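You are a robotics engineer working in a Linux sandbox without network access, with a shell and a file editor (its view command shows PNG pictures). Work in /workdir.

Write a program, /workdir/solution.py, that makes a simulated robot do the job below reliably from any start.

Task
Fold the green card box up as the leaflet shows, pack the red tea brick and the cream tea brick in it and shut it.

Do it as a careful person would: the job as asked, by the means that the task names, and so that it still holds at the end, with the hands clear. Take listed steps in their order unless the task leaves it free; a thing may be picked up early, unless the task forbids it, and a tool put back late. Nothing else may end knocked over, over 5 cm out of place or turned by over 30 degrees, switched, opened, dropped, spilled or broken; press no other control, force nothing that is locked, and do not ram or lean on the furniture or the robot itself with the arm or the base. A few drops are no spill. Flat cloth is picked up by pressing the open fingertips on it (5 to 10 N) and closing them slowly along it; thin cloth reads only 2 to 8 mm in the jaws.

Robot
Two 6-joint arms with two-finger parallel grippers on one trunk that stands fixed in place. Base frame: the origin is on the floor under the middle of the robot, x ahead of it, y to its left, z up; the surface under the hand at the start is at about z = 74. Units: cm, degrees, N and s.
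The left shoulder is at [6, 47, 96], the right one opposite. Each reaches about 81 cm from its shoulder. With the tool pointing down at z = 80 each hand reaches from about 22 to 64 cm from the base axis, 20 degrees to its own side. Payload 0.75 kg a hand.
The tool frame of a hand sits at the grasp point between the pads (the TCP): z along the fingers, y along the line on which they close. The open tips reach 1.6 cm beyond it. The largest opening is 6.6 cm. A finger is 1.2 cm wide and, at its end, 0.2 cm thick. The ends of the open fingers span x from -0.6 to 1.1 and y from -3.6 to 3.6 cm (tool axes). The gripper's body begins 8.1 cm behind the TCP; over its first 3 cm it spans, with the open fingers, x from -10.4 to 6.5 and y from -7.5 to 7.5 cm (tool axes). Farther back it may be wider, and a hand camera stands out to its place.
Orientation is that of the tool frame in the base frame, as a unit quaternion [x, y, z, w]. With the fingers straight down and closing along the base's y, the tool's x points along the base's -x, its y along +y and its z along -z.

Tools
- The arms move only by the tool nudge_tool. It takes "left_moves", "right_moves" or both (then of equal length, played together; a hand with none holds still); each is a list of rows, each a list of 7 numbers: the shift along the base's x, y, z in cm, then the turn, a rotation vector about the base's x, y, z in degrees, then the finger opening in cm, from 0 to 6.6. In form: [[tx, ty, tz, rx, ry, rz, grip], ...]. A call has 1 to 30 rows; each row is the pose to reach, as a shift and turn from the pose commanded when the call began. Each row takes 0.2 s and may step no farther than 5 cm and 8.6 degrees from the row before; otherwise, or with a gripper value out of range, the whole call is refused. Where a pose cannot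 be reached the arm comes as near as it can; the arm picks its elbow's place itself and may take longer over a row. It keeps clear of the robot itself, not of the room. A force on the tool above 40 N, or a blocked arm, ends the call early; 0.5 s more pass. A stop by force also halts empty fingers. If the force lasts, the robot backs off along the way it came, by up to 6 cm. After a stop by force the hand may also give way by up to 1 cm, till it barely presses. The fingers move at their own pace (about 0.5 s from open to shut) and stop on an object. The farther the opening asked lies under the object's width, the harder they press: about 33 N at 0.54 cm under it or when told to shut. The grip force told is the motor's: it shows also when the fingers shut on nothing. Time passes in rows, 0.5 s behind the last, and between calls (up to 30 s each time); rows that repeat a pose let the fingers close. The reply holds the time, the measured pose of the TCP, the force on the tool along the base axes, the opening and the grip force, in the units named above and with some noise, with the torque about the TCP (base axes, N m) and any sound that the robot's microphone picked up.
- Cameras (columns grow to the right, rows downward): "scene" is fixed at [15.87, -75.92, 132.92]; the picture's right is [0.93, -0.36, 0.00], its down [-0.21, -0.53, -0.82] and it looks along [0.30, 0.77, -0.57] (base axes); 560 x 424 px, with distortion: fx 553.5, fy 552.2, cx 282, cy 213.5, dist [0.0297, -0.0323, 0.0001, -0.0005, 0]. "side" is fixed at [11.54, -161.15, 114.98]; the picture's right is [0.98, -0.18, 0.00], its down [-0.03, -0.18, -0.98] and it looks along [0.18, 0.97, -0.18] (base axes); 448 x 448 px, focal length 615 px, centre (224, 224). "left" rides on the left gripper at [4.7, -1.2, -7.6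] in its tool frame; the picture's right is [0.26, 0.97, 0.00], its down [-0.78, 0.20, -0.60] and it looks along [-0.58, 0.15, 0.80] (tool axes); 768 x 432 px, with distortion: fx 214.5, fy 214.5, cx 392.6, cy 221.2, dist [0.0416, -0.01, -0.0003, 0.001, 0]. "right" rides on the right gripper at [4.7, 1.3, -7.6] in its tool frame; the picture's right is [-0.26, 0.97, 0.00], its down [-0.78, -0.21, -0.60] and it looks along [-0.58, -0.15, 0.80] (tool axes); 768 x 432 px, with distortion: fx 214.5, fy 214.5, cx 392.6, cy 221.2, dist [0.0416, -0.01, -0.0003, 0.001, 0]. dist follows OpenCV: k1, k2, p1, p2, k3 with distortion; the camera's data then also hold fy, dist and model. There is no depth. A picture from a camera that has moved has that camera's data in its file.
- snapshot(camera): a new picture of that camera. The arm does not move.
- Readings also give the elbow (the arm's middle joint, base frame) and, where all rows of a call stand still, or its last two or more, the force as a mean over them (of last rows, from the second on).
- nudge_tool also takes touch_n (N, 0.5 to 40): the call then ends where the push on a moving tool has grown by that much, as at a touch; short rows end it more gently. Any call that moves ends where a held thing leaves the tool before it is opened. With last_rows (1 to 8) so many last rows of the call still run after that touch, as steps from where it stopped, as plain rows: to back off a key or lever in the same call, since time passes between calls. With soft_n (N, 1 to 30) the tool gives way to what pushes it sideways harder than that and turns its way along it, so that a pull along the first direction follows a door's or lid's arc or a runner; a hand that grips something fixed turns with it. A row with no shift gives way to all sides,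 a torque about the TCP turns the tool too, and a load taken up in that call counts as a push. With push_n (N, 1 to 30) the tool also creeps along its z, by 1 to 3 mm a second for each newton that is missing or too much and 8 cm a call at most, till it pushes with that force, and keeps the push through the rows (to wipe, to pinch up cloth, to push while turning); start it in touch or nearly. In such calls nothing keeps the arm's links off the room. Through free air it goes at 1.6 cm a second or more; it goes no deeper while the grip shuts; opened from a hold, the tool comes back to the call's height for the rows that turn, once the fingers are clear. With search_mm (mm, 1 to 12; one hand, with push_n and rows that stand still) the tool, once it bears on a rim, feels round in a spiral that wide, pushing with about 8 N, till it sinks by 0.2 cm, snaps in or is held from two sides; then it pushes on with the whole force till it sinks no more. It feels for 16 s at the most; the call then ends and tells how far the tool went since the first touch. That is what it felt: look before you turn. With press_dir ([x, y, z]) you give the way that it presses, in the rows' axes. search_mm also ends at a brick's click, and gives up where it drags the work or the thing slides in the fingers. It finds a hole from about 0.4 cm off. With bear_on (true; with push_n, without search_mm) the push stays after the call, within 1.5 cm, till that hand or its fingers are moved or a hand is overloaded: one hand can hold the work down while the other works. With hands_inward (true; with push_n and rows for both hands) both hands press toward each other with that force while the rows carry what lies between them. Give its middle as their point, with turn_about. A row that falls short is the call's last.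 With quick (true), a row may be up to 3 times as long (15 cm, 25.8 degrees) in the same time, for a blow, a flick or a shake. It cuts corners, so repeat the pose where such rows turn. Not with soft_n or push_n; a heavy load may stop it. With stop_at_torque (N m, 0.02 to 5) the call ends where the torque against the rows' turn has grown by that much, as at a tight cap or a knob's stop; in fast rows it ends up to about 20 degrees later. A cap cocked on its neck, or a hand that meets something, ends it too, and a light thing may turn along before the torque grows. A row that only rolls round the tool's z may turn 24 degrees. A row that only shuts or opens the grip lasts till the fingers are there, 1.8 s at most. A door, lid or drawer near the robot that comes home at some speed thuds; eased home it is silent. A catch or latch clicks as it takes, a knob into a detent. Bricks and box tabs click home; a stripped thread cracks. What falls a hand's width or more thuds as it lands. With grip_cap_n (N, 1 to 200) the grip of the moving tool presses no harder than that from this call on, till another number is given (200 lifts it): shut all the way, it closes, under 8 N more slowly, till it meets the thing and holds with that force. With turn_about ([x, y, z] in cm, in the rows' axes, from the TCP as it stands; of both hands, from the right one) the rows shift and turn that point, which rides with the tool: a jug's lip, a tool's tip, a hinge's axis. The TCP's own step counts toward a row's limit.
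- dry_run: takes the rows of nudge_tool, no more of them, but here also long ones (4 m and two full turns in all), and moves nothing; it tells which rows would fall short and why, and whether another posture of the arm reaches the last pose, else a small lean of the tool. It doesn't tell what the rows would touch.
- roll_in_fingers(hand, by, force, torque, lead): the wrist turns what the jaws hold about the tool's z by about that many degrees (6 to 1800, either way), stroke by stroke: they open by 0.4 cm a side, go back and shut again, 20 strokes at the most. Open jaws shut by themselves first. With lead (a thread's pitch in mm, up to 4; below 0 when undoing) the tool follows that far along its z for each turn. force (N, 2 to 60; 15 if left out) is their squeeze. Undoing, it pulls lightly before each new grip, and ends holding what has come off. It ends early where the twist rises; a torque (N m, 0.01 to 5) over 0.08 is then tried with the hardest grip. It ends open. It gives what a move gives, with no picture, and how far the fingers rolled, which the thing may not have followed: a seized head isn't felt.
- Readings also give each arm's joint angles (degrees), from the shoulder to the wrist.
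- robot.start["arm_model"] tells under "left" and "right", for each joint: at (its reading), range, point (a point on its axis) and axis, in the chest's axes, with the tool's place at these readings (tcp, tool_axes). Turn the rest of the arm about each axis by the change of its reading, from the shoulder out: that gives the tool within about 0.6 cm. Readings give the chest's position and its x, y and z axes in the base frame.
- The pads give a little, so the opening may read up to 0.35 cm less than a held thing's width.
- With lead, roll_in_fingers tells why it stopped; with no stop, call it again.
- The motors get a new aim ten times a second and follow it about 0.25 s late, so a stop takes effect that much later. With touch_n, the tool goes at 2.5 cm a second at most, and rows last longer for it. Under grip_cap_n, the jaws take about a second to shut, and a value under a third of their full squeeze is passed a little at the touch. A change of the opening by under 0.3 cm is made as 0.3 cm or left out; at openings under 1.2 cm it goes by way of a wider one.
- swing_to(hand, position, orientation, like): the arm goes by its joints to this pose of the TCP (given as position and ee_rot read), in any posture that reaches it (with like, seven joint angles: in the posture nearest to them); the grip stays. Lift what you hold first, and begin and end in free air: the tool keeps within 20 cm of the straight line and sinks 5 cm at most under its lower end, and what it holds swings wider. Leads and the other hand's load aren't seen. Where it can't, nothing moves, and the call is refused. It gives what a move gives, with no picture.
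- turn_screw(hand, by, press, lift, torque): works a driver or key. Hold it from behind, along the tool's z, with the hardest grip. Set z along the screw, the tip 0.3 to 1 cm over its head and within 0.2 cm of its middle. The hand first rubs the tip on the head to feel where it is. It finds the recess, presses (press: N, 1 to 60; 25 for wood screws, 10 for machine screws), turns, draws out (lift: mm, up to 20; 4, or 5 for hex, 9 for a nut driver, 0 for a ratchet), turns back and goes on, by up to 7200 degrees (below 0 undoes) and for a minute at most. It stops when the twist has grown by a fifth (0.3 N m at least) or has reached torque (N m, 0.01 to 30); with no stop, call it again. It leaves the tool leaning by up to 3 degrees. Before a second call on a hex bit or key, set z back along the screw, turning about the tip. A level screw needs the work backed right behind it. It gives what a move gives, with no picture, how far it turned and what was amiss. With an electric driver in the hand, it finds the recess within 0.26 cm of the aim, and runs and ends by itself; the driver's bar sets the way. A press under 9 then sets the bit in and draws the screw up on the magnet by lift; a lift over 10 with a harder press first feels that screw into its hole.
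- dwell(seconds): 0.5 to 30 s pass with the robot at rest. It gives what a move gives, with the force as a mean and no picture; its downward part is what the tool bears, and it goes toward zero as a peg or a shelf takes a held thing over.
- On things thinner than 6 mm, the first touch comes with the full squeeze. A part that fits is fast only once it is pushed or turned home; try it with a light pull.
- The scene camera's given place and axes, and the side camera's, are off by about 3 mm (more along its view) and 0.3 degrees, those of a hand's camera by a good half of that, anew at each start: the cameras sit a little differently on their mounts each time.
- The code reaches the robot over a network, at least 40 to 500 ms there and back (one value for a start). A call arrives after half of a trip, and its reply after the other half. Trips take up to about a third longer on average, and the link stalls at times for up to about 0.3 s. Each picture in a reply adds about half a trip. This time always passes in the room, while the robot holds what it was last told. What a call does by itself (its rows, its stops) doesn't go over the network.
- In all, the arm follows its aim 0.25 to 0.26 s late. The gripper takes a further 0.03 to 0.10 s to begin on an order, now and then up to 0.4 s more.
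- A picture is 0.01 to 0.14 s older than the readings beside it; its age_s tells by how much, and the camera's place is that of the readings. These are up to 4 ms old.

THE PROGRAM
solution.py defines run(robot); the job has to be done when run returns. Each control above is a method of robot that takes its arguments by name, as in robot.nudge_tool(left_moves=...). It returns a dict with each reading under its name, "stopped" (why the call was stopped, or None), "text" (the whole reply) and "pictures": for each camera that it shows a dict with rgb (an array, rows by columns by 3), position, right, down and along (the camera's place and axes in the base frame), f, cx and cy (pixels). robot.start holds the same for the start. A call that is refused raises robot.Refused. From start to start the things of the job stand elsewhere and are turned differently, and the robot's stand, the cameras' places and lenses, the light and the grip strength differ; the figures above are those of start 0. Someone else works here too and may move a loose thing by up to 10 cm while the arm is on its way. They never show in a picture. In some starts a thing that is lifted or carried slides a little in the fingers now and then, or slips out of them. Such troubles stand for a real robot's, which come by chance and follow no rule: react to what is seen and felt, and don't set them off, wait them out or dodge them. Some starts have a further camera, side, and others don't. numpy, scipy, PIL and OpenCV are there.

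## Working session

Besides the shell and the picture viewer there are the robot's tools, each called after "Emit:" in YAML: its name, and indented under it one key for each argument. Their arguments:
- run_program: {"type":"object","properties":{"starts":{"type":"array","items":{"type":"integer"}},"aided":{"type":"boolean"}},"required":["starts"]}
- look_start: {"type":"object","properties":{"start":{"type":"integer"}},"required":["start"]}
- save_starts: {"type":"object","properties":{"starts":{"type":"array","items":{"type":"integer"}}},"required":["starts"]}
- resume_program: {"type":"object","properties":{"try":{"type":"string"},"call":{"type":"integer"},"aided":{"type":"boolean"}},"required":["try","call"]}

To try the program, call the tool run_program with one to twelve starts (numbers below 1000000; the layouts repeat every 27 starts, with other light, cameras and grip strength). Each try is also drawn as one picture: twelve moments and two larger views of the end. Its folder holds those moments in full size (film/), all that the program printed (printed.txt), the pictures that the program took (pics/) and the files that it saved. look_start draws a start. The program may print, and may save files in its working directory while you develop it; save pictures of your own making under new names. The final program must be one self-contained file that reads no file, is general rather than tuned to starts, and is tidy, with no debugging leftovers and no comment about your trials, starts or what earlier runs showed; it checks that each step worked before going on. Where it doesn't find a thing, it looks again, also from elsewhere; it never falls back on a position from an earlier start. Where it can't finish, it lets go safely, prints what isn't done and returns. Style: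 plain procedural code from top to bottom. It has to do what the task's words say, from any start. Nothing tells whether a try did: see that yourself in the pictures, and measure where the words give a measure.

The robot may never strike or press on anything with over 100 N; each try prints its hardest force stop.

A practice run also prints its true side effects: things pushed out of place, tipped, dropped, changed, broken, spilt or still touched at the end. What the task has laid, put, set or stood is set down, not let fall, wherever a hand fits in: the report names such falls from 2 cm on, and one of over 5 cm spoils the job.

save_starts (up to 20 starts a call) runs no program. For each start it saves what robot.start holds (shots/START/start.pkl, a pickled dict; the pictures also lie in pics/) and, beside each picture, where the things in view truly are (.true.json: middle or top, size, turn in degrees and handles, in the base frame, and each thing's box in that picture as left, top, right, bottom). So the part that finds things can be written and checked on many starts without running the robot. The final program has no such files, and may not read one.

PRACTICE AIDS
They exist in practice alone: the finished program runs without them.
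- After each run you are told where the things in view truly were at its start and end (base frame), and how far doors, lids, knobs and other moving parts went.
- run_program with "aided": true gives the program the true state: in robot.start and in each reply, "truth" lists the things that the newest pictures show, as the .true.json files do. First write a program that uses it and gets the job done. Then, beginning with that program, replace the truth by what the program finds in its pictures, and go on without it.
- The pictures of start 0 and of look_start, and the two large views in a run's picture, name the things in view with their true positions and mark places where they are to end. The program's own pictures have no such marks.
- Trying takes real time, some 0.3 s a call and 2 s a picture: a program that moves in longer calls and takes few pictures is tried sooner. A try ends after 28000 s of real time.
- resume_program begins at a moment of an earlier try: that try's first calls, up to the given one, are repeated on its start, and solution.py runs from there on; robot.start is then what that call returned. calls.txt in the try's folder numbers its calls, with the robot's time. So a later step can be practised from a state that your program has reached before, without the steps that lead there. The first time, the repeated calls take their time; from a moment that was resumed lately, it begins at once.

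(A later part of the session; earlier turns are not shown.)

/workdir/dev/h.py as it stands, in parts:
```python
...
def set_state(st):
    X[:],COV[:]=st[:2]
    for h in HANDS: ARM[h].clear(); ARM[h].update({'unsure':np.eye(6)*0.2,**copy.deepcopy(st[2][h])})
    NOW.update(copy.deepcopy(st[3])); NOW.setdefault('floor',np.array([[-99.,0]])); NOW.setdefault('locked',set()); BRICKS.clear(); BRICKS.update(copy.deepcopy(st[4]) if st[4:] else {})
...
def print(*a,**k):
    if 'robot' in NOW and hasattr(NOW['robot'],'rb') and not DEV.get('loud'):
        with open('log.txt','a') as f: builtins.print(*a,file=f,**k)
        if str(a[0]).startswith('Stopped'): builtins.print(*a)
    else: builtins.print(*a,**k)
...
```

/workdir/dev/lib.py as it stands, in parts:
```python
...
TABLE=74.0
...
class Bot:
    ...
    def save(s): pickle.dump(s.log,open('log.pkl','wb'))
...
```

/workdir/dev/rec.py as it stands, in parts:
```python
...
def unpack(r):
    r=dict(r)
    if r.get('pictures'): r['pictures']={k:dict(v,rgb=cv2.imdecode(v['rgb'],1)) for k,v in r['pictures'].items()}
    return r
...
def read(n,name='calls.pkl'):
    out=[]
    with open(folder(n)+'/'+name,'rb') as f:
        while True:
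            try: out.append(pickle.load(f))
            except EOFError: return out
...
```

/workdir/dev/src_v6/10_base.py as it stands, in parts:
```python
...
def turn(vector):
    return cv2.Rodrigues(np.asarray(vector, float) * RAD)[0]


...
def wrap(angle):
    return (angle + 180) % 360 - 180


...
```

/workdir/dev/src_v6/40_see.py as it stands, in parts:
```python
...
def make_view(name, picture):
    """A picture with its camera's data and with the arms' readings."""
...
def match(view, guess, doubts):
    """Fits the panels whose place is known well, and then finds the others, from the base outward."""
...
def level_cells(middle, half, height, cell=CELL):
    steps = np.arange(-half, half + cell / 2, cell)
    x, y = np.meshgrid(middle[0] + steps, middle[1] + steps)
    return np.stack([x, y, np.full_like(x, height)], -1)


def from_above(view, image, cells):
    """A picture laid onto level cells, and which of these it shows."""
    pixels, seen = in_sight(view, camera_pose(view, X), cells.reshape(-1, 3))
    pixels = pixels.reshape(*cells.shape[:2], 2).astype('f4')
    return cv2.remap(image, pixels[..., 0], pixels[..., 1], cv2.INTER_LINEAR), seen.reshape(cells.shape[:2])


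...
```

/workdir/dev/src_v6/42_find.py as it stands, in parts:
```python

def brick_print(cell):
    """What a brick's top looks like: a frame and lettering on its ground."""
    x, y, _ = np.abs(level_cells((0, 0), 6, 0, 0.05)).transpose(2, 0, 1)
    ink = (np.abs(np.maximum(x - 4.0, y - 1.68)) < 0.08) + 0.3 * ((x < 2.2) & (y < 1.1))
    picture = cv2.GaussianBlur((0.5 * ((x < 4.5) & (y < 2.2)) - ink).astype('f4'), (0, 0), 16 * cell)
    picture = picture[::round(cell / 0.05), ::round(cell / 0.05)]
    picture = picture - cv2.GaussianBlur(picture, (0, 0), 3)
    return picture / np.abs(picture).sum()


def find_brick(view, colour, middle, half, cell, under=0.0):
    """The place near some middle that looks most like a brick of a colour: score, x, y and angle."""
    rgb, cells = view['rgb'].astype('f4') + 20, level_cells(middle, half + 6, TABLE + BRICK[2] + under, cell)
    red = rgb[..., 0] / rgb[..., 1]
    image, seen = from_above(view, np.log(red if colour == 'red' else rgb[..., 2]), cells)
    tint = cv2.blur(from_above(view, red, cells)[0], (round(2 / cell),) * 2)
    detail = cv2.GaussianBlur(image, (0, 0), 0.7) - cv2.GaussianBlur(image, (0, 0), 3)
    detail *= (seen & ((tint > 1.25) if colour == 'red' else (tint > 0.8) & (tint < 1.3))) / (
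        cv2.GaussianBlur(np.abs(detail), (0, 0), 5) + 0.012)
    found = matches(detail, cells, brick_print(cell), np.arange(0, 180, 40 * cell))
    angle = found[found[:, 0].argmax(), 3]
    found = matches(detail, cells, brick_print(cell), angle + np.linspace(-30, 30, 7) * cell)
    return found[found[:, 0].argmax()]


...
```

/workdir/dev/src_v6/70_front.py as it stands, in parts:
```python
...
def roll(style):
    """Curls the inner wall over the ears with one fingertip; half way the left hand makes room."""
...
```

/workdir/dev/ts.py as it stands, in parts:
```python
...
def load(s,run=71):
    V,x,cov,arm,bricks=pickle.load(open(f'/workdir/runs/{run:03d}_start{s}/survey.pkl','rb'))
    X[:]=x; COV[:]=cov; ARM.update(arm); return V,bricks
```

```bash
cd /workdir && grep -E ' brick |carry|drag' runs/080_start62/log.txt | cut -c1-100; cat dev/show.py | head -20
```

```text
#30 brick red 0.68 [ 59.  -11.9 156. ] d(-0.2,-0.2,0)
#33 brick cream 0.86 [51.6  6.5 70. ] d(-0.0,0.3,0)
drag cream [ 0 -8  0] left
#41 brick cream 0.35 [52.6 -3.1 70. ] d(-0.2,-0.1,0)
#41 brick cream 0.35 [52.6 -3.1 70. ] d(-0.2,-0.1,0)
#43 brick cream 0.53 [52.7 -3.  70. ] d(-0.1,-0.0,0)
carry cream [52.7 -3.  70. ] -> [ 48.   -16.    36.43] right (-1, 25, 0) 1.1
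#45 brick cream 0.46 [52.7 -3.1 70. ] d(-0.1,-0.1,0)
#56 brick cream 0.27 [ 47.2 -17.8  36. ] d(-1.0,-1.6,0)
#56 brick cream 0.17 [43.1 -4.2 27. ] d(-5.1,12.0,-9)
#70 brick cream 0.54 [ 47.9 -16.4  36. ] d(-0.3,-0.2,0)
== mark pack the red brick call 689
#693 brick red 0.63 [ 59.  -11.9 156. ] d(-0.2,-0.2,0)
drag red [ 0 -6  0] right
#700 brick red 0.64 [ 59.5 -17.9 156. ] d(-0.3,-0.1,0)
carry red [ 59.5 -17.9 -24. ] -> [40.49  3.23 34.57] right (1, 10, -8) 1.1
#715 brick red 0.68 [ 59.7 -17.8 156. ] d(-0.1,-0.0,0)
#725 brick red 0.43 [40.5  3.  35. ] d(-0.1,0.1,0)
#725 brick red 0.43 [40.5  3.  35. ] d(-0.1,0.1,0)
#739 brick red 0.53 [40.6  2.9 35. ] d(-0.0,-0.0,0)
== mark pack the cream brick call 741
#744 brick cream 0.38 [ 48.4 -16.8  36. ] d(0.2,-0.6,0)
#744 brick cream 0.10 [ 43.7 -13.3 118. ] d(-4.5,2.9,82)
#746 brick cream 0.31 [ 48.  -16.1  35. ] d(-0.2,0.1,-1)
#746 brick cream 0.31 [ 48.  -16.1  35. ] d(-0.2,0.1,-1)
#760 brick cream 0.53 [ 48.1 -16.3  36. ] d(-0.1,-0.1,0)
carry cream [  48.1   -16.25 -144.  ] -> [43.55 -0.77 34.74] right (1, 10, 0) 1.4
#764 brick cream 0.50 [ 47.8 -16.4  36. ] d(-0.4,-0.2,0)
#778 brick cream 0.59 [43.1 -1.  35. ] d(-0.2,0.2,-1)
import sys; sys.path.insert(0,'/workdir/dev')
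from rec import *
# show.py RUN cams idx... [-s scale] [-c cols] [-r x0,y0,x1,y1] [-f firstcall]
a=sys.argv[1:]
def opt(k,d):
    if k in a:
        i=a.index(k); v=a[i+1]; del a[i:i+2]; return v
    return d
sc=float(opt('-s',1)); cols=int(opt('-c',2)); crop=opt('-r',None); out=opt('-o','/workdir/v.png'); first=int(opt('-f',0)); last=int(opt('-l',99999))
L=[(n,x) for n,x in enumerate(read(a[0])) if x[0]=='snapshot' and x[1]['camera'] in a[1].split(',') and first<=n<=last]
if a[2:]: L=[(n,x) for n,x in L if str(n) in a[2:]]
ims=[]
for n,x in L:
    cam=x[1]['camera']; im=unpack(x[2])['pictures'][cam]['rgb'][:,:,::-1]
    if cam in('left','right'): im=im[::-1,::-1]
    if crop: x0,y0,x1,y1=map(int,crop.split(',')); im=im[y0:y1,x0:x1]
    im=cv2.resize(im,None,fx=sc,fy=sc,interpolation=cv2.INTER_CUBIC if sc>1 else cv2.INTER_AREA)
    cv2.putText(im,f'#{n}',(4,16),0,0.55,(0,255,255),2); ims.append(im)
H=max(i.shape[0] for i in ims); Wd=max(i.shape[1] for i in ims)
ims=[cv2.copyMakeBorder(i,0,H-i.shape[0],0,Wd-i.shape[1],0) for i in ims]
```

```bash
cd /workdir && python3 dev/show.py 80_62 right,left 41 56 725 744 -s 1.3 -r 190,60,580,330 -c 2
```

```text
[41, 56, 725, 744]
```

View /workdir/v.png

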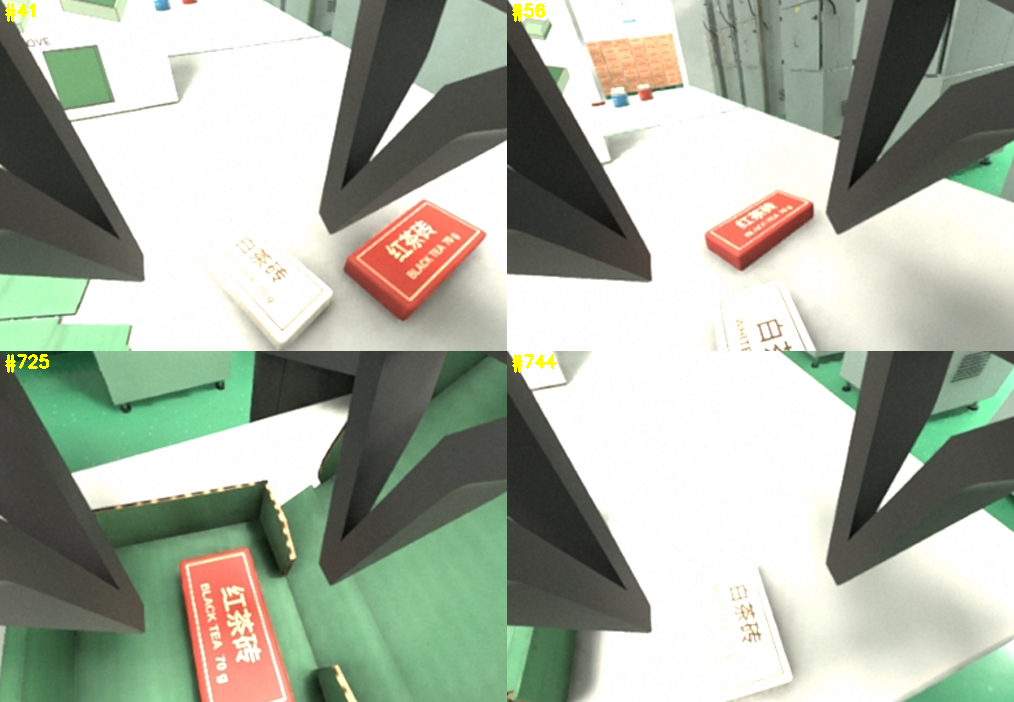

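```bash
cd /workdir && sed -n 1,50p src/40_see.py && sed -n 268,317p src/40_see.py && cat > dev/brick_set.py <<'EOF'
import sys,re,glob; sys.path.insert(0,'/workdir/dev')
import h; from h import *
out=[]
for d in sorted(glob.glob('/workdir/runs/078_start*')+glob.glob('/workdir/runs/080_start*')):
    run=str(int(d.split('/')[-1][:3]))+'_'+d.split('start')[-1]
    want={}
    for l in open(d+'/log.txt'):
        m=re.match(r'#(\d+) brick (\S+) (\S+) \[\s*(\S+)\s+(\S+)\s+(\S+)\s*\] d\((\S+),(\S+),',l)
        if m: want[int(m[1]),m[2]]=(float(m[3]),np.array([float(m[4]),float(m[5])]),np.array([float(m[7]),float(m[8])]))
    marks={n:st for name,n,st in read(run,'marks.pkl') if not isinstance(name,str)}
    calls=read(run)
    for (n,colour),(score,p,dd) in want.items():
        st=marks[max(k for k in marks if k<n)]; r=calls[n][2]; cam=calls[n][1]['camera']
        t=min([t for t in r['truth'] if t['name']=='tea brick'],key=lambda t:np.linalg.norm(t['centre'][:2]-(p-dd)))
        out.append(dict(run=run,n=n,colour=colour,score=score,est=p,true=np.r_[t['centre'][:2],t['yaw']],z=t['centre'][2],st=st,cam=cam,reply=r))
pickle.dump(out,open('/workdir/dev/bricks.pkl','wb')); print(len(out))
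EOF
python3 dev/brick_set.py
```

```text
# ---------------------------------------------------------------- seeing

# the outline of a fingertip in tool axes, from the inner face of the finger
FINGERTIP = np.array([(1.2, 0.75, 0.0), (0.9, 0.0, 1.6), (-0.13, 0.0, 1.6), (-0.58, 0.1, 0.0)])


def take(name):
    picture = NOW['robot'].snapshot(camera=name)['pictures'][name]
    return make_view(name, picture)


def make_view(name, picture):
    """A picture with its camera's data and with the arms' readings."""
    left, _, right = np.linalg.svd(np.column_stack([picture['right'], picture['down'], picture['along']]))
    smooth = cv2.GaussianBlur(picture['rgb'].astype('f4'), (0, 0), 0.7)
    green = (smooth[..., 1] - 0.5 * (smooth[..., 0] + smooth[..., 2])) / (smooth[..., 1] + 12)
    view = dict(name=name, rgb=picture['rgb'], green=green, place=np.array(picture['position'], float), axes=left @ right,
                focal=np.array([picture['f'], picture.get('fy', picture['f'])]), middle=np.array([picture['cx'], picture['cy']]),
                dist=picture.get('dist', np.zeros(5)), joints={hand: read_joints(hand) for hand in HANDS},
                opening=NOW['reply'].get(name + '_grip_width'))
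    view['hidden'] = robot_mask(view)
    return view


def camera_pose(view, state):
    """The camera's true place and axes, and how it moves with each unknown (turn in rad, shift at the origin)."""
    name, place, M = view['name'], view['place'], view['axes']
    moves = np.zeros((6, len(state)))
    if name in HANDS:
        p0, M0 = chain(name, view['joints'][name])[:2]
        p1, M1, axis, point = chain(name, view['joints'][name] + state[OFFSET[name]])
        place, M = p1 + M1 @ M0.T @ (place - p0), M1 @ M0.T @ M
        moves[:, OFFSET[name]] = np.vstack([axis.T, np.cross(point, axis).T]) * RAD
    mount = state[MOUNT[name]]
    moves[:, MOUNT[name]] = np.block([[np.zeros((3, 3)), M * RAD], [M, np.cross(place, M.T).T * RAD]])
    if len(state) > len(X):
        moves[:, len(X):] = moves[:, MOUNT[name]]
        mount = mount + state[len(X):]
    return place + M @ mount[:3], M @ turn(mount[3:]), moves


def project(view, camera, points):
    d = (points - camera[0]) @ camera[1]
    x, y = d[..., 0] / np.maximum(d[..., 2], 1e-3), d[..., 1] / np.maximum(d[..., 2], 1e-3)
    k1, k2, p1, p2, k3 = view['dist']
    r2 = np.minimum(x * x + y * y, 4.6)
    bulge = 1 + k1 * r2 + k2 * r2 ** 2 + k3 * r2 ** 3
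    return view['middle'] + view['focal'] * np.stack([x * bulge + 2 * p1 * x * y + p2 * (r2 + 2 * x * x),
                                                      y * bulge + p1 * (r2 + 2 * y * y) + 2 * p2 * x * y], -1)

# ---------------------------------------------------------------- finding things on the table

CELL = 0.5


def level_cells(middle, half, height, cell=CELL):
    steps = np.arange(-half, half + cell / 2, cell)
    x, y = np.meshgrid(middle[0] + steps, middle[1] + steps)
    return np.stack([x, y, np.full_like(x, height)], -1)


def from_above(view, image, cells):
    """A picture laid onto level cells, and which of these it shows."""
    pixels, seen = in_sight(view, camera_pose(view, X), cells.reshape(-1, 3))
    pixels = pixels.reshape(*cells.shape[:2], 2).astype('f4')
    return cv2.remap(image, pixels[..., 0], pixels[..., 1], cv2.INTER_LINEAR), seen.reshape(cells.shape[:2])


def matches(image, cells, pattern, angles):
    """For each angle the best fit of a pattern, turned about its middle, to an image on cells: score, x, y, angle."""
    half, rows = len(pattern) // 2, []
    for angle in angles:
        turned = cv2.warpAffine(pattern, cv2.getRotationMatrix2D((half, half), -float(angle), 1), pattern.shape)
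        _, score, _, (column, row) = cv2.minMaxLoc(cv2.matchTemplate(image, turned, cv2.TM_CCORR))
        rows.append([score, *cells[row + half, column + half, :2], angle])
    return np.array(rows)


def seek_box(view, distance, angle):
    """Fits of the box to a picture where its outline is found, up to some distance and angle from where it should be."""
    eye, near, wide = camera_pose(view, X)[0], level_cells(X, 32, TABLE), level_cells(X, 32 + distance, TABLE)
    shape = np.isfinite(cast(panel_frames(X), eye, near.reshape(-1, 3) - eye)[0]).reshape(near.shape[:2]).astype('f4')
    green, seen = from_above(view, np.clip((view['green'] - 0.13) / 0.06, -1, 1) * (view['rgb'].max(2) > 45), wide)
    found = matches((green * seen).astype('f4'), wide, shape - cv2.GaussianBlur(shape, (0, 0), 3),
                    np.arange(-angle, angle, 3))
    peaks = found[found[:, 0] >= maximum_filter1d(found[:, 0], 9)]
    before, results = (X.copy(), COV.copy()), []
    COV[:3], COV[:, :3] = 0, 0
    doubt(slice(0, 3), (1.5, 1.5, 3))
    for _, x, y, change in peaks[np.argsort(-peaks[:, 0])][:3]:
        X[:3] = x, y, wrap(before[0][2] + change)
        results.append(match(view, X, COV))
    X[:], COV[:] = before
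    return results


def find_box(views):
    """Seeks the box all over the table."""
    if not any(accept(max(seek_box(view, 25, 180), key=merit)) for view in views):
        raise GiveUp('the box is not to be seen')
153
```

```bash
cd /workdir && cat > dev/brick_tex.py <<'EOF'
import sys; sys.path.insert(0,'/workdir/dev')
import h; from h import *
D=pickle.load(open('/workdir/dev/bricks.pkl','rb'))
def view_of(d):
    set_state(d['st']); return make_view(d['cam'],unpack(d['reply'])['pictures'][d['cam']])
if __name__=='__main__':
  ims=[]
  for colour in ('cream','red'):
    acc=[]
    for d in D:
        if d['colour']!=colour or d['score']<0.74 or d['z']>74.9: continue
        v=view_of(d); s,x,y,a=find_brick(v,colour,d['est'],0.5,0.05)
        a=d['true'][2]+wrap(2*(a-d['true'][2]))/2
        cells=level_cells((0,0),5,0,0.025)@turn(EZ*a).T+[x,y,TABLE+BRICK[2]]
        rgb=v['rgb'].astype('f4')+20
        im,seen=from_above(v,np.log(rgb[...,2]) if colour=='cream' else np.log(rgb[...,0]/rgb[...,1]),cells)
        if not seen[110:290,20:380].all(): continue
        core=im[140:260,50:350]; acc.append((np.percentile(core,80)-im)/(np.percentile(core,80)-np.percentile(core,3)))
    A=np.array(acc); m=A[0]
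    for _ in range(2):
        B=[]
        for im in A:
            r=cv2.matchTemplate(im[120:280,60:340].astype('f4'),m[130:270,70:330].astype('f4'),cv2.TM_CCOEFF_NORMED); _,s,_,(c,rw)=cv2.minMaxLoc(r)
            if s>0.6: B.append(np.roll(im,(10-rw,10-c),(0,1)))
        m=np.mean(B,0)
    print(colour,len(A),len(B)); np.save(f'/tmp/tex_{colour}.npy',m); ims.append(np.clip(m[100:300][::-1]*230,0,255).astype('u1'))
  cv2.imwrite('/workdir/v.png',cv2.resize(np.hstack(ims),None,fx=1.3,fy=1.3))
EOF
python3 dev/brick_tex.py
```

```text
cream 28 28
red 36 36
```

View /workdir/v.png

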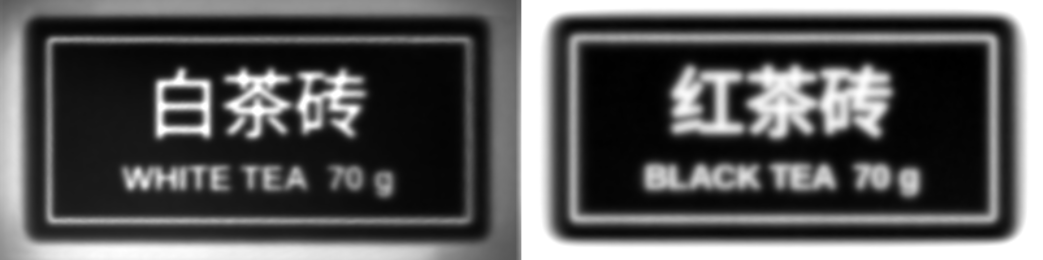

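```bash
cd /workdir && python3 - <<'EOF'
import numpy as np,cv2,sys
sys.path.insert(0,'dev'); from ed import *
m=np.load('/tmp/tex_cream.npy')  # 401x401, 0.025 cm, row = +y
xs=np.arange(-27,28); ys=np.arange(12,-14,-1)
b=cv2.blur(m,(3,3))
rows=[''.join('#' if b[200+4*y,200+4*x]>(0.5 if y>-3 else 0.38) else '.' for x in xs) for y in ys]
rows=[r for r in rows]
art='\n'.join('    '+r for r in rows)
new='''# the lettering in the middle of a brick's top, in cells of 1 mm
LETTERING = np.array([[cell == '#' for cell in row] for row in """
'''+art+'''""".split()])


@functools.cache
def brick_print(cell):
    """What a brick's top looks like: a frame and lettering on its ground."""
    x, y, _ = np.abs(level_cells((0, 0), 6, 0, 0.1)).transpose(2, 0, 1)
    ink = 0.7 * np.clip(1 - np.abs(np.maximum(x - 4.04, y - 1.72)) / 0.12, 0, 1)
    ink[47:73, 33:88] = LETTERING[::-1]
    picture = cv2.GaussianBlur((0.4 * ((x < 4.5) & (y < 2.2)) - ink).astype('f4'), (0, 0), 7 * cell)
    picture = cv2.resize(picture, (round(12 / cell) + 1,) * 2)
    picture = picture - cv2.GaussianBlur(picture, (0, 0), 3)
    return picture / np.abs(picture).sum()


'''
s=open('src/42_find.py').read()
print(s[:120]); a=s.index('@functools') if '@functools' in s[:200] else s.index('def brick_print'); b=s.index('def find_brick')
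s=s[:a]+new+s[b:]
s=s.replace('''np.arange(0, 180, 40 * cell))
    angle''','''np.arange(0, 360, 40 * cell))
    angle''')
open('src/42_find.py','w').write(s); print(art)
EOF
cat > dev/brick_eval.py <<'EOF'
import sys; sys.path.insert(0,'/workdir/dev')
from brick_tex import *
R=[]; t0=time.time()
for d in D:
    v=view_of(d); c=d['colour']; res=[]
    for half in (3,13):
        s,x,y,a=find_brick(v,c,find_brick(v,c,d['true'][:2]+[1,-1],half,0.25)[1:3],1,0.1); res.append((s,np.hypot(x-d['true'][0],y-d['true'][1]),abs(wrap(2*(a-d['true'][2]))/2)))
    fs=max(find_brick(v,c,find_brick(v,c,d['true'][:2]+o,3,0.25)[1:3],1,0.1)[0] for o in ((9,0),(-9,0),(0,9),(0,-9),(5.5,1),(1,5.5)))
    R.append((d['score'],*res[0],*res[1],fs))
    if res[0][0]<0.55 or res[0][1]>1.2 or res[1][1]>1.2 or fs>0.33: print(d['run'],d['n'],c,np.round(R[-1],2))
R=np.array(R); print(np.percentile(R,[0,5,50,95,100],axis=0),time.time()-t0)
EOF
python3 dev/brick_eval.py
```

```text
def brick_print(cell):
    """What a brick's top looks like: a frame and lettering on its ground."""
    x, y, _ = np.
    .......................................................
    ...........##..........##....#......###....#...........
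    ...........##........############..############........
    .......###########...###########....##..#######........
    .......###......##......######......#....###...........
    .......##.......##......######.....##..########........
    .......##.......##.....########....#########...........
    .......###########...####.##.####.######.###...........
    .......###########...############.###.#########........
    .......##.......##.....########....##.#.....##.........
    .......##.......##.....##.##.##....##.#....##..........
    .......##.......##....##..##.###...####..####..........
    .......###########...##...##...#...###.....##..........
    .......###......##.......##.................#..........
    .......................................................
    .......................................................
    .......................................................
    .......................................................
    .......................................................
    ..............###.###....##..#.........................
    .########.###########...#######..##.......#####........
    .############..#..###....#..###..###......#####...###..
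    .############..#..##.....#..##..####.....##.###..####..
    .#####.##.###..#..###....#..###.##.#.....#..###...###..
    ..................................................###..
    .......................................................
78_28 30 red [0.69 0.83 0.18 0.   0.83 0.18 0.   0.36]
78_28 32 cream [0.7  0.96 0.25 1.   0.96 0.25 1.   0.42]
78_28 641 red [0.7  0.83 0.   0.   0.83 0.   0.   0.37]
78_28 656 red [0.83 0.89 0.18 0.   0.89 0.18 0.   0.41]
78_28 673 cream [0.68 0.93 0.25 1.   0.93 0.25 1.   0.42]
78_28 677 cream [0.49 0.79 0.27 1.   0.79 0.27 1.   0.37]
78_28 691 cream [0.55 0.83 0.52 0.   0.83 0.52 0.   0.41]
78_30 30 red [0.81 0.95 0.7  0.   0.95 0.7  0.   0.48]
78_30 32 cream [0.75 0.91 0.69 1.   0.91 0.69 1.   0.36]
78_30 619 red [0.86 0.93 0.61 0.   0.93 0.61 0.   0.4 ]
78_30 639 red [0.78 0.83 0.74 0.   0.83 0.74 0.   0.39]
78_30 645 red [0.73 0.84 0.62 0.   0.84 0.62 0.   0.4 ]
78_30 649 red [0.88 0.91 0.67 0.   0.91 0.67 0.   0.41]
78_30 661 red [0.62 0.78 0.79 1.   0.78 0.79 1.   0.45]
78_30 683 cream [0.79 0.97 0.79 1.   0.97 0.79 1.   0.47]
78_33 542 red [0.87 0.85 0.71 1.   0.85 0.71 1.   0.41]
78_33 553 red [0.61 0.74 0.43 0.   0.74 0.43 0.   0.34]
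78_33 573 cream [0.62 0.87 0.56 0.   0.87 0.56 0.   0.45]
78_33 585 cream [0.53 0.83 0.65 0.   0.83 0.65 0.   0.39]
78_39 33 cream [0.79 0.96 0.   0.   0.96 0.   0.   0.39]
78_39 35 red [0.83 0.93 0.1  0.   0.93 0.1  0.   0.4 ]
78_39 46 red [0.86 0.95 0.1  0.   0.95 0.1  0.   0.4 ]
78_39 769 red [0.81 0.84 0.1  0.   0.84 0.1  0.   0.39]
78_39 773 red [0.86 0.87 0.1  0.   0.87 0.1  0.   0.43]
78_39 788 red [0.84 0.91 0.1  0.   0.91 0.1  0.   0.42]
78_43 34 red [0.82 0.86 0.36 0.   0.86 0.36 0.   0.37]
78_43 44 red [0.89 0.9  0.35 0.   0.9  0.35 0.   0.4 ]
78_44 30 red [0.63 0.79 0.56 1.   0.79 0.56 1.   0.39]
78_44 639 red [0.66 0.77 0.53 1.   0.77 0.53 1.   0.37]
78_44 654 red [0.65 0.76 0.61 1.   0.76 0.61 1.   0.38]
78_44 667 red [0.42 0.64 1.   0.   0.64 1.   0.   0.45]
78_44 681 red [0.47 0.71 1.03 0.   0.71 1.03 0.   0.42]
78_44 690 cream [0.65 0.88 0.61 0.   0.88 0.61 0.   0.47]
78_44 702 cream [0.52 0.83 1.   1.   0.83 1.   1.   0.43]
78_46 30 red [0.72 0.88 0.71 0.   0.88 0.71 0.   0.41]
78_46 32 cream [0.75 0.91 0.78 0.   0.91 0.78 0.   0.46]
78_46 34 red [0.61 0.78 0.78 0.   0.78 0.78 0.   0.43]
78_46 48 red [0.61 0.78 0.96 0.   0.78 0.96 0.   0.47]
78_52 32 cream [0.76 1.02 0.38 0.   1.02 0.38 0.   0.37]
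78_52 690 red [0.77 0.79 0.41 0.   0.79 0.41 0.   0.34]
78_52 705 red [0.76 0.87 0.56 1.   0.87 0.56 1.   0.48]
78_52 719 red [0.52 0.7  0.76 0.   0.7  0.76 0.   0.39]
78_52 723 cream [0.76 1.02 0.41 0.   1.02 0.41 0.   0.39]
78_52 727 cream [0.75 1.04 0.38 0.   1.04 0.38 0.   0.37]
78_52 739 cream [0.75 0.95 0.52 0.   0.95 0.52 0.   0.44]
80_54 30 red [0.87 0.85 0.35 0.   0.85 0.35 0.   0.4 ]
80_54 32 cream [0.74 0.98 0.27 0.   0.98 0.27 0.   0.36]
80_54 589 red [0.89 0.83 0.38 0.   0.83 0.38 0.   0.41]
80_54 604 red [0.93 0.96 0.21 0.   0.96 0.21 0.   0.4 ]
80_54 618 red [0.85 0.82 0.35 1.   0.82 0.35 1.   0.39]
80_54 622 red [0.9  0.95 0.18 1.   0.95 0.18 1.   0.4 ]
80_54 633 red [0.59 0.76 0.29 1.   0.76 0.29 1.   0.34]
80_54 637 cream [0.79 0.95 0.27 0.   0.95 0.27 0.   0.37]
80_54 653 cream [0.72 0.97 0.29 0.   0.97 0.29 0.   0.37]
80_56 30 red [0.85 0.94 0.43 0.   0.94 0.43 0.   0.41]
80_56 32 cream [0.81 0.92 0.62 0.   0.92 0.62 0.   0.37]
80_56 558 red [0.8  0.9  0.49 0.   0.9  0.49 0.   0.41]
80_56 573 red [0.81 0.89 0.61 0.   0.89 0.61 0.   0.41]
80_56 588 red [0.59 0.72 0.51 0.   0.72 0.51 0.   0.37]
80_56 592 cream [0.81 0.94 0.69 0.   0.94 0.69 0.   0.37]
80_56 596 cream [0.78 0.99 0.61 0.   0.99 0.61 0.   0.38]
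80_56 609 cream [0.67 0.95 0.76 0.   0.95 0.76 0.   0.41]
80_58 30 red [0.72 0.86 0.69 0.   0.86 0.69 0.   0.36]
80_58 32 cream [0.81 0.97 0.86 0.   0.97 0.86 0.   0.39]
80_58 720 red [0.74 0.87 0.65 0.   0.87 0.65 0.   0.38]
80_58 735 red [0.84 0.92 0.71 0.   0.92 0.71 0.   0.41]
80_58 750 red [0.81 0.94 0.56 1.   0.94 0.56 1.   0.41]
80_58 754 red [0.87 0.92 0.78 0.   0.92 0.78 0.   0.39]
80_58 767 red [0.65 0.78 0.61 0.   0.78 0.61 0.   0.41]
80_58 771 cream [0.78 0.98 0.79 0.   0.98 0.79 0.   0.36]
80_58 775 cream [0.68 0.88 0.9  0.   0.88 0.9  0.   0.46]
80_58 789 cream [0.69 0.92 0.78 0.   0.92 0.78 0.   0.47]
80_59 30 red [0.81 0.93 0.9  0.   0.93 0.9  0.   0.43]
80_59 587 red [0.81 0.91 0.9  0.   0.91 0.9  0.   0.43]
80_59 602 red [0.77 0.85 1.04 0.   0.85 1.04 0.   0.47]
80_59 616 red [0.53 0.72 0.78 1.   0.72 0.78 1.   0.38]
80_59 624 cream [0.83 1.01 1.24 1.   1.01 1.24 1.   0.22]
80_59 638 cream [0.73 0.92 0.85 1.   0.92 0.85 1.   0.37]
80_61 30 red [0.74 0.91 0.7  0.   0.91 0.7  0.   0.42]
80_61 32 cream [0.68 0.97 0.61 1.   0.97 0.61 1.   0.37]
80_61 34 cream [0.56 0.83 0.72 1.   0.83 0.72 1.   0.38]
80_61 46 cream [0.55 0.82 0.72 1.   0.82 0.72 1.   0.38]
80_61 48 cream [0.5  0.8  0.78 1.   0.8  0.78 1.   0.36]
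80_61 60 cream [0.53 0.8  0.78 0.   0.8  0.78 0.   0.37]
80_61 62 cream [0.54 0.83 0.78 0.   0.83 0.78 0.   0.37]
80_61 85 cream [0.71 0.99 0.61 0.   0.99 0.61 0.   0.37]
80_61 87 cream [0.62 0.84 0.72 0.   0.84 0.72 0.   0.37]
80_61 101 cream [0.59 0.85 0.72 0.   0.85 0.72 0.   0.38]
80_62 33 cream [0.86 0.97 0.35 0.   0.97 0.35 0.   0.41]
80_62 715 red [0.68 0.7  0.1  0.   0.7  0.1  0.   0.35]
80_62 739 red [0.53 0.74 0.   0.   0.74 0.   0.   0.35]
80_62 746 cream [0.31 0.52 0.21 1.   0.52 0.21 1.   0.2 ]
80_63 30 red [0.8  0.85 0.36 0.   0.85 0.36 0.   0.38]
80_63 32 cream [0.79 0.9  0.52 0.   0.9  0.52 0.   0.39]
80_63 656 red [0.76 0.84 0.36 0.   0.84 0.36 0.   0.45]
80_63 671 red [0.85 0.87 0.43 0.   0.87 0.43 0.   0.4 ]
80_63 682 red [0.6  0.73 0.52 1.   0.73 0.52 1.   0.36]
80_63 686 cream [0.72 0.91 0.51 0.   0.91 0.51 0.   0.35]
80_63 690 cream [0.76 0.97 0.5  0.   0.97 0.5  0.   0.41]
80_63 704 cream [0.72 0.94 0.43 0.   0.94 0.43 0.   0.38]
80_64 30 red [0.79 0.86 0.4  1.   0.86 0.4  1.   0.4 ]
80_64 32 cream [0.72 0.88 0.4  0.   0.88 0.4  0.   0.38]
80_67 30 red [0.81 0.9  1.1  1.   0.9  1.1  1.   0.54]
80_67 32 cream [0.81 0.98 1.16 0.   0.98 1.16 0.   0.39]
80_67 624 red [0.83 0.94 1.01 1.   0.94 1.01 1.   0.54]
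80_67 639 red [0.81 0.94 1.11 1.   0.94 1.11 1.   0.54]
80_67 652 red [0.6  0.74 1.18 0.   0.74 1.18 0.   0.44]
80_67 656 cream [0.81 0.99 1.27 0.   0.99 1.27 0.   0.43]
80_67 660 cream [0.82 1.   1.27 0.   1.   1.27 0.   0.29]
80_67 672 cream [0.73 0.98 1.03 0.   0.98 1.03 0.   0.54]
80_68 30 red [0.78 0.85 0.61 0.   0.85 0.61 0.   0.39]
80_68 933 red [0.84 0.85 0.71 0.   0.85 0.71 0.   0.52]
80_68 948 red [0.76 0.9  0.86 0.   0.9  0.86 0.   0.55]
80_68 963 red [0.56 0.71 0.6  1.   0.71 0.6  1.   0.36]
80_68 983 cream [0.75 1.01 0.52 0.   1.01 0.52 0.   0.42]
[[0.1  0.52 0.   0.   0.52 0.   0.   0.16]
 [0.47 0.68 0.1  0.   0.68 0.1  0.   0.2 ]
 [0.73 0.87 0.61 0.   0.87 0.61 0.   0.38]
 [0.86 0.99 1.05 1.   0.99 1.05 1.   0.48]
 [0.93 1.04 1.27 1.   1.04 1.27 1.   0.55]] 154.14306735992432
```

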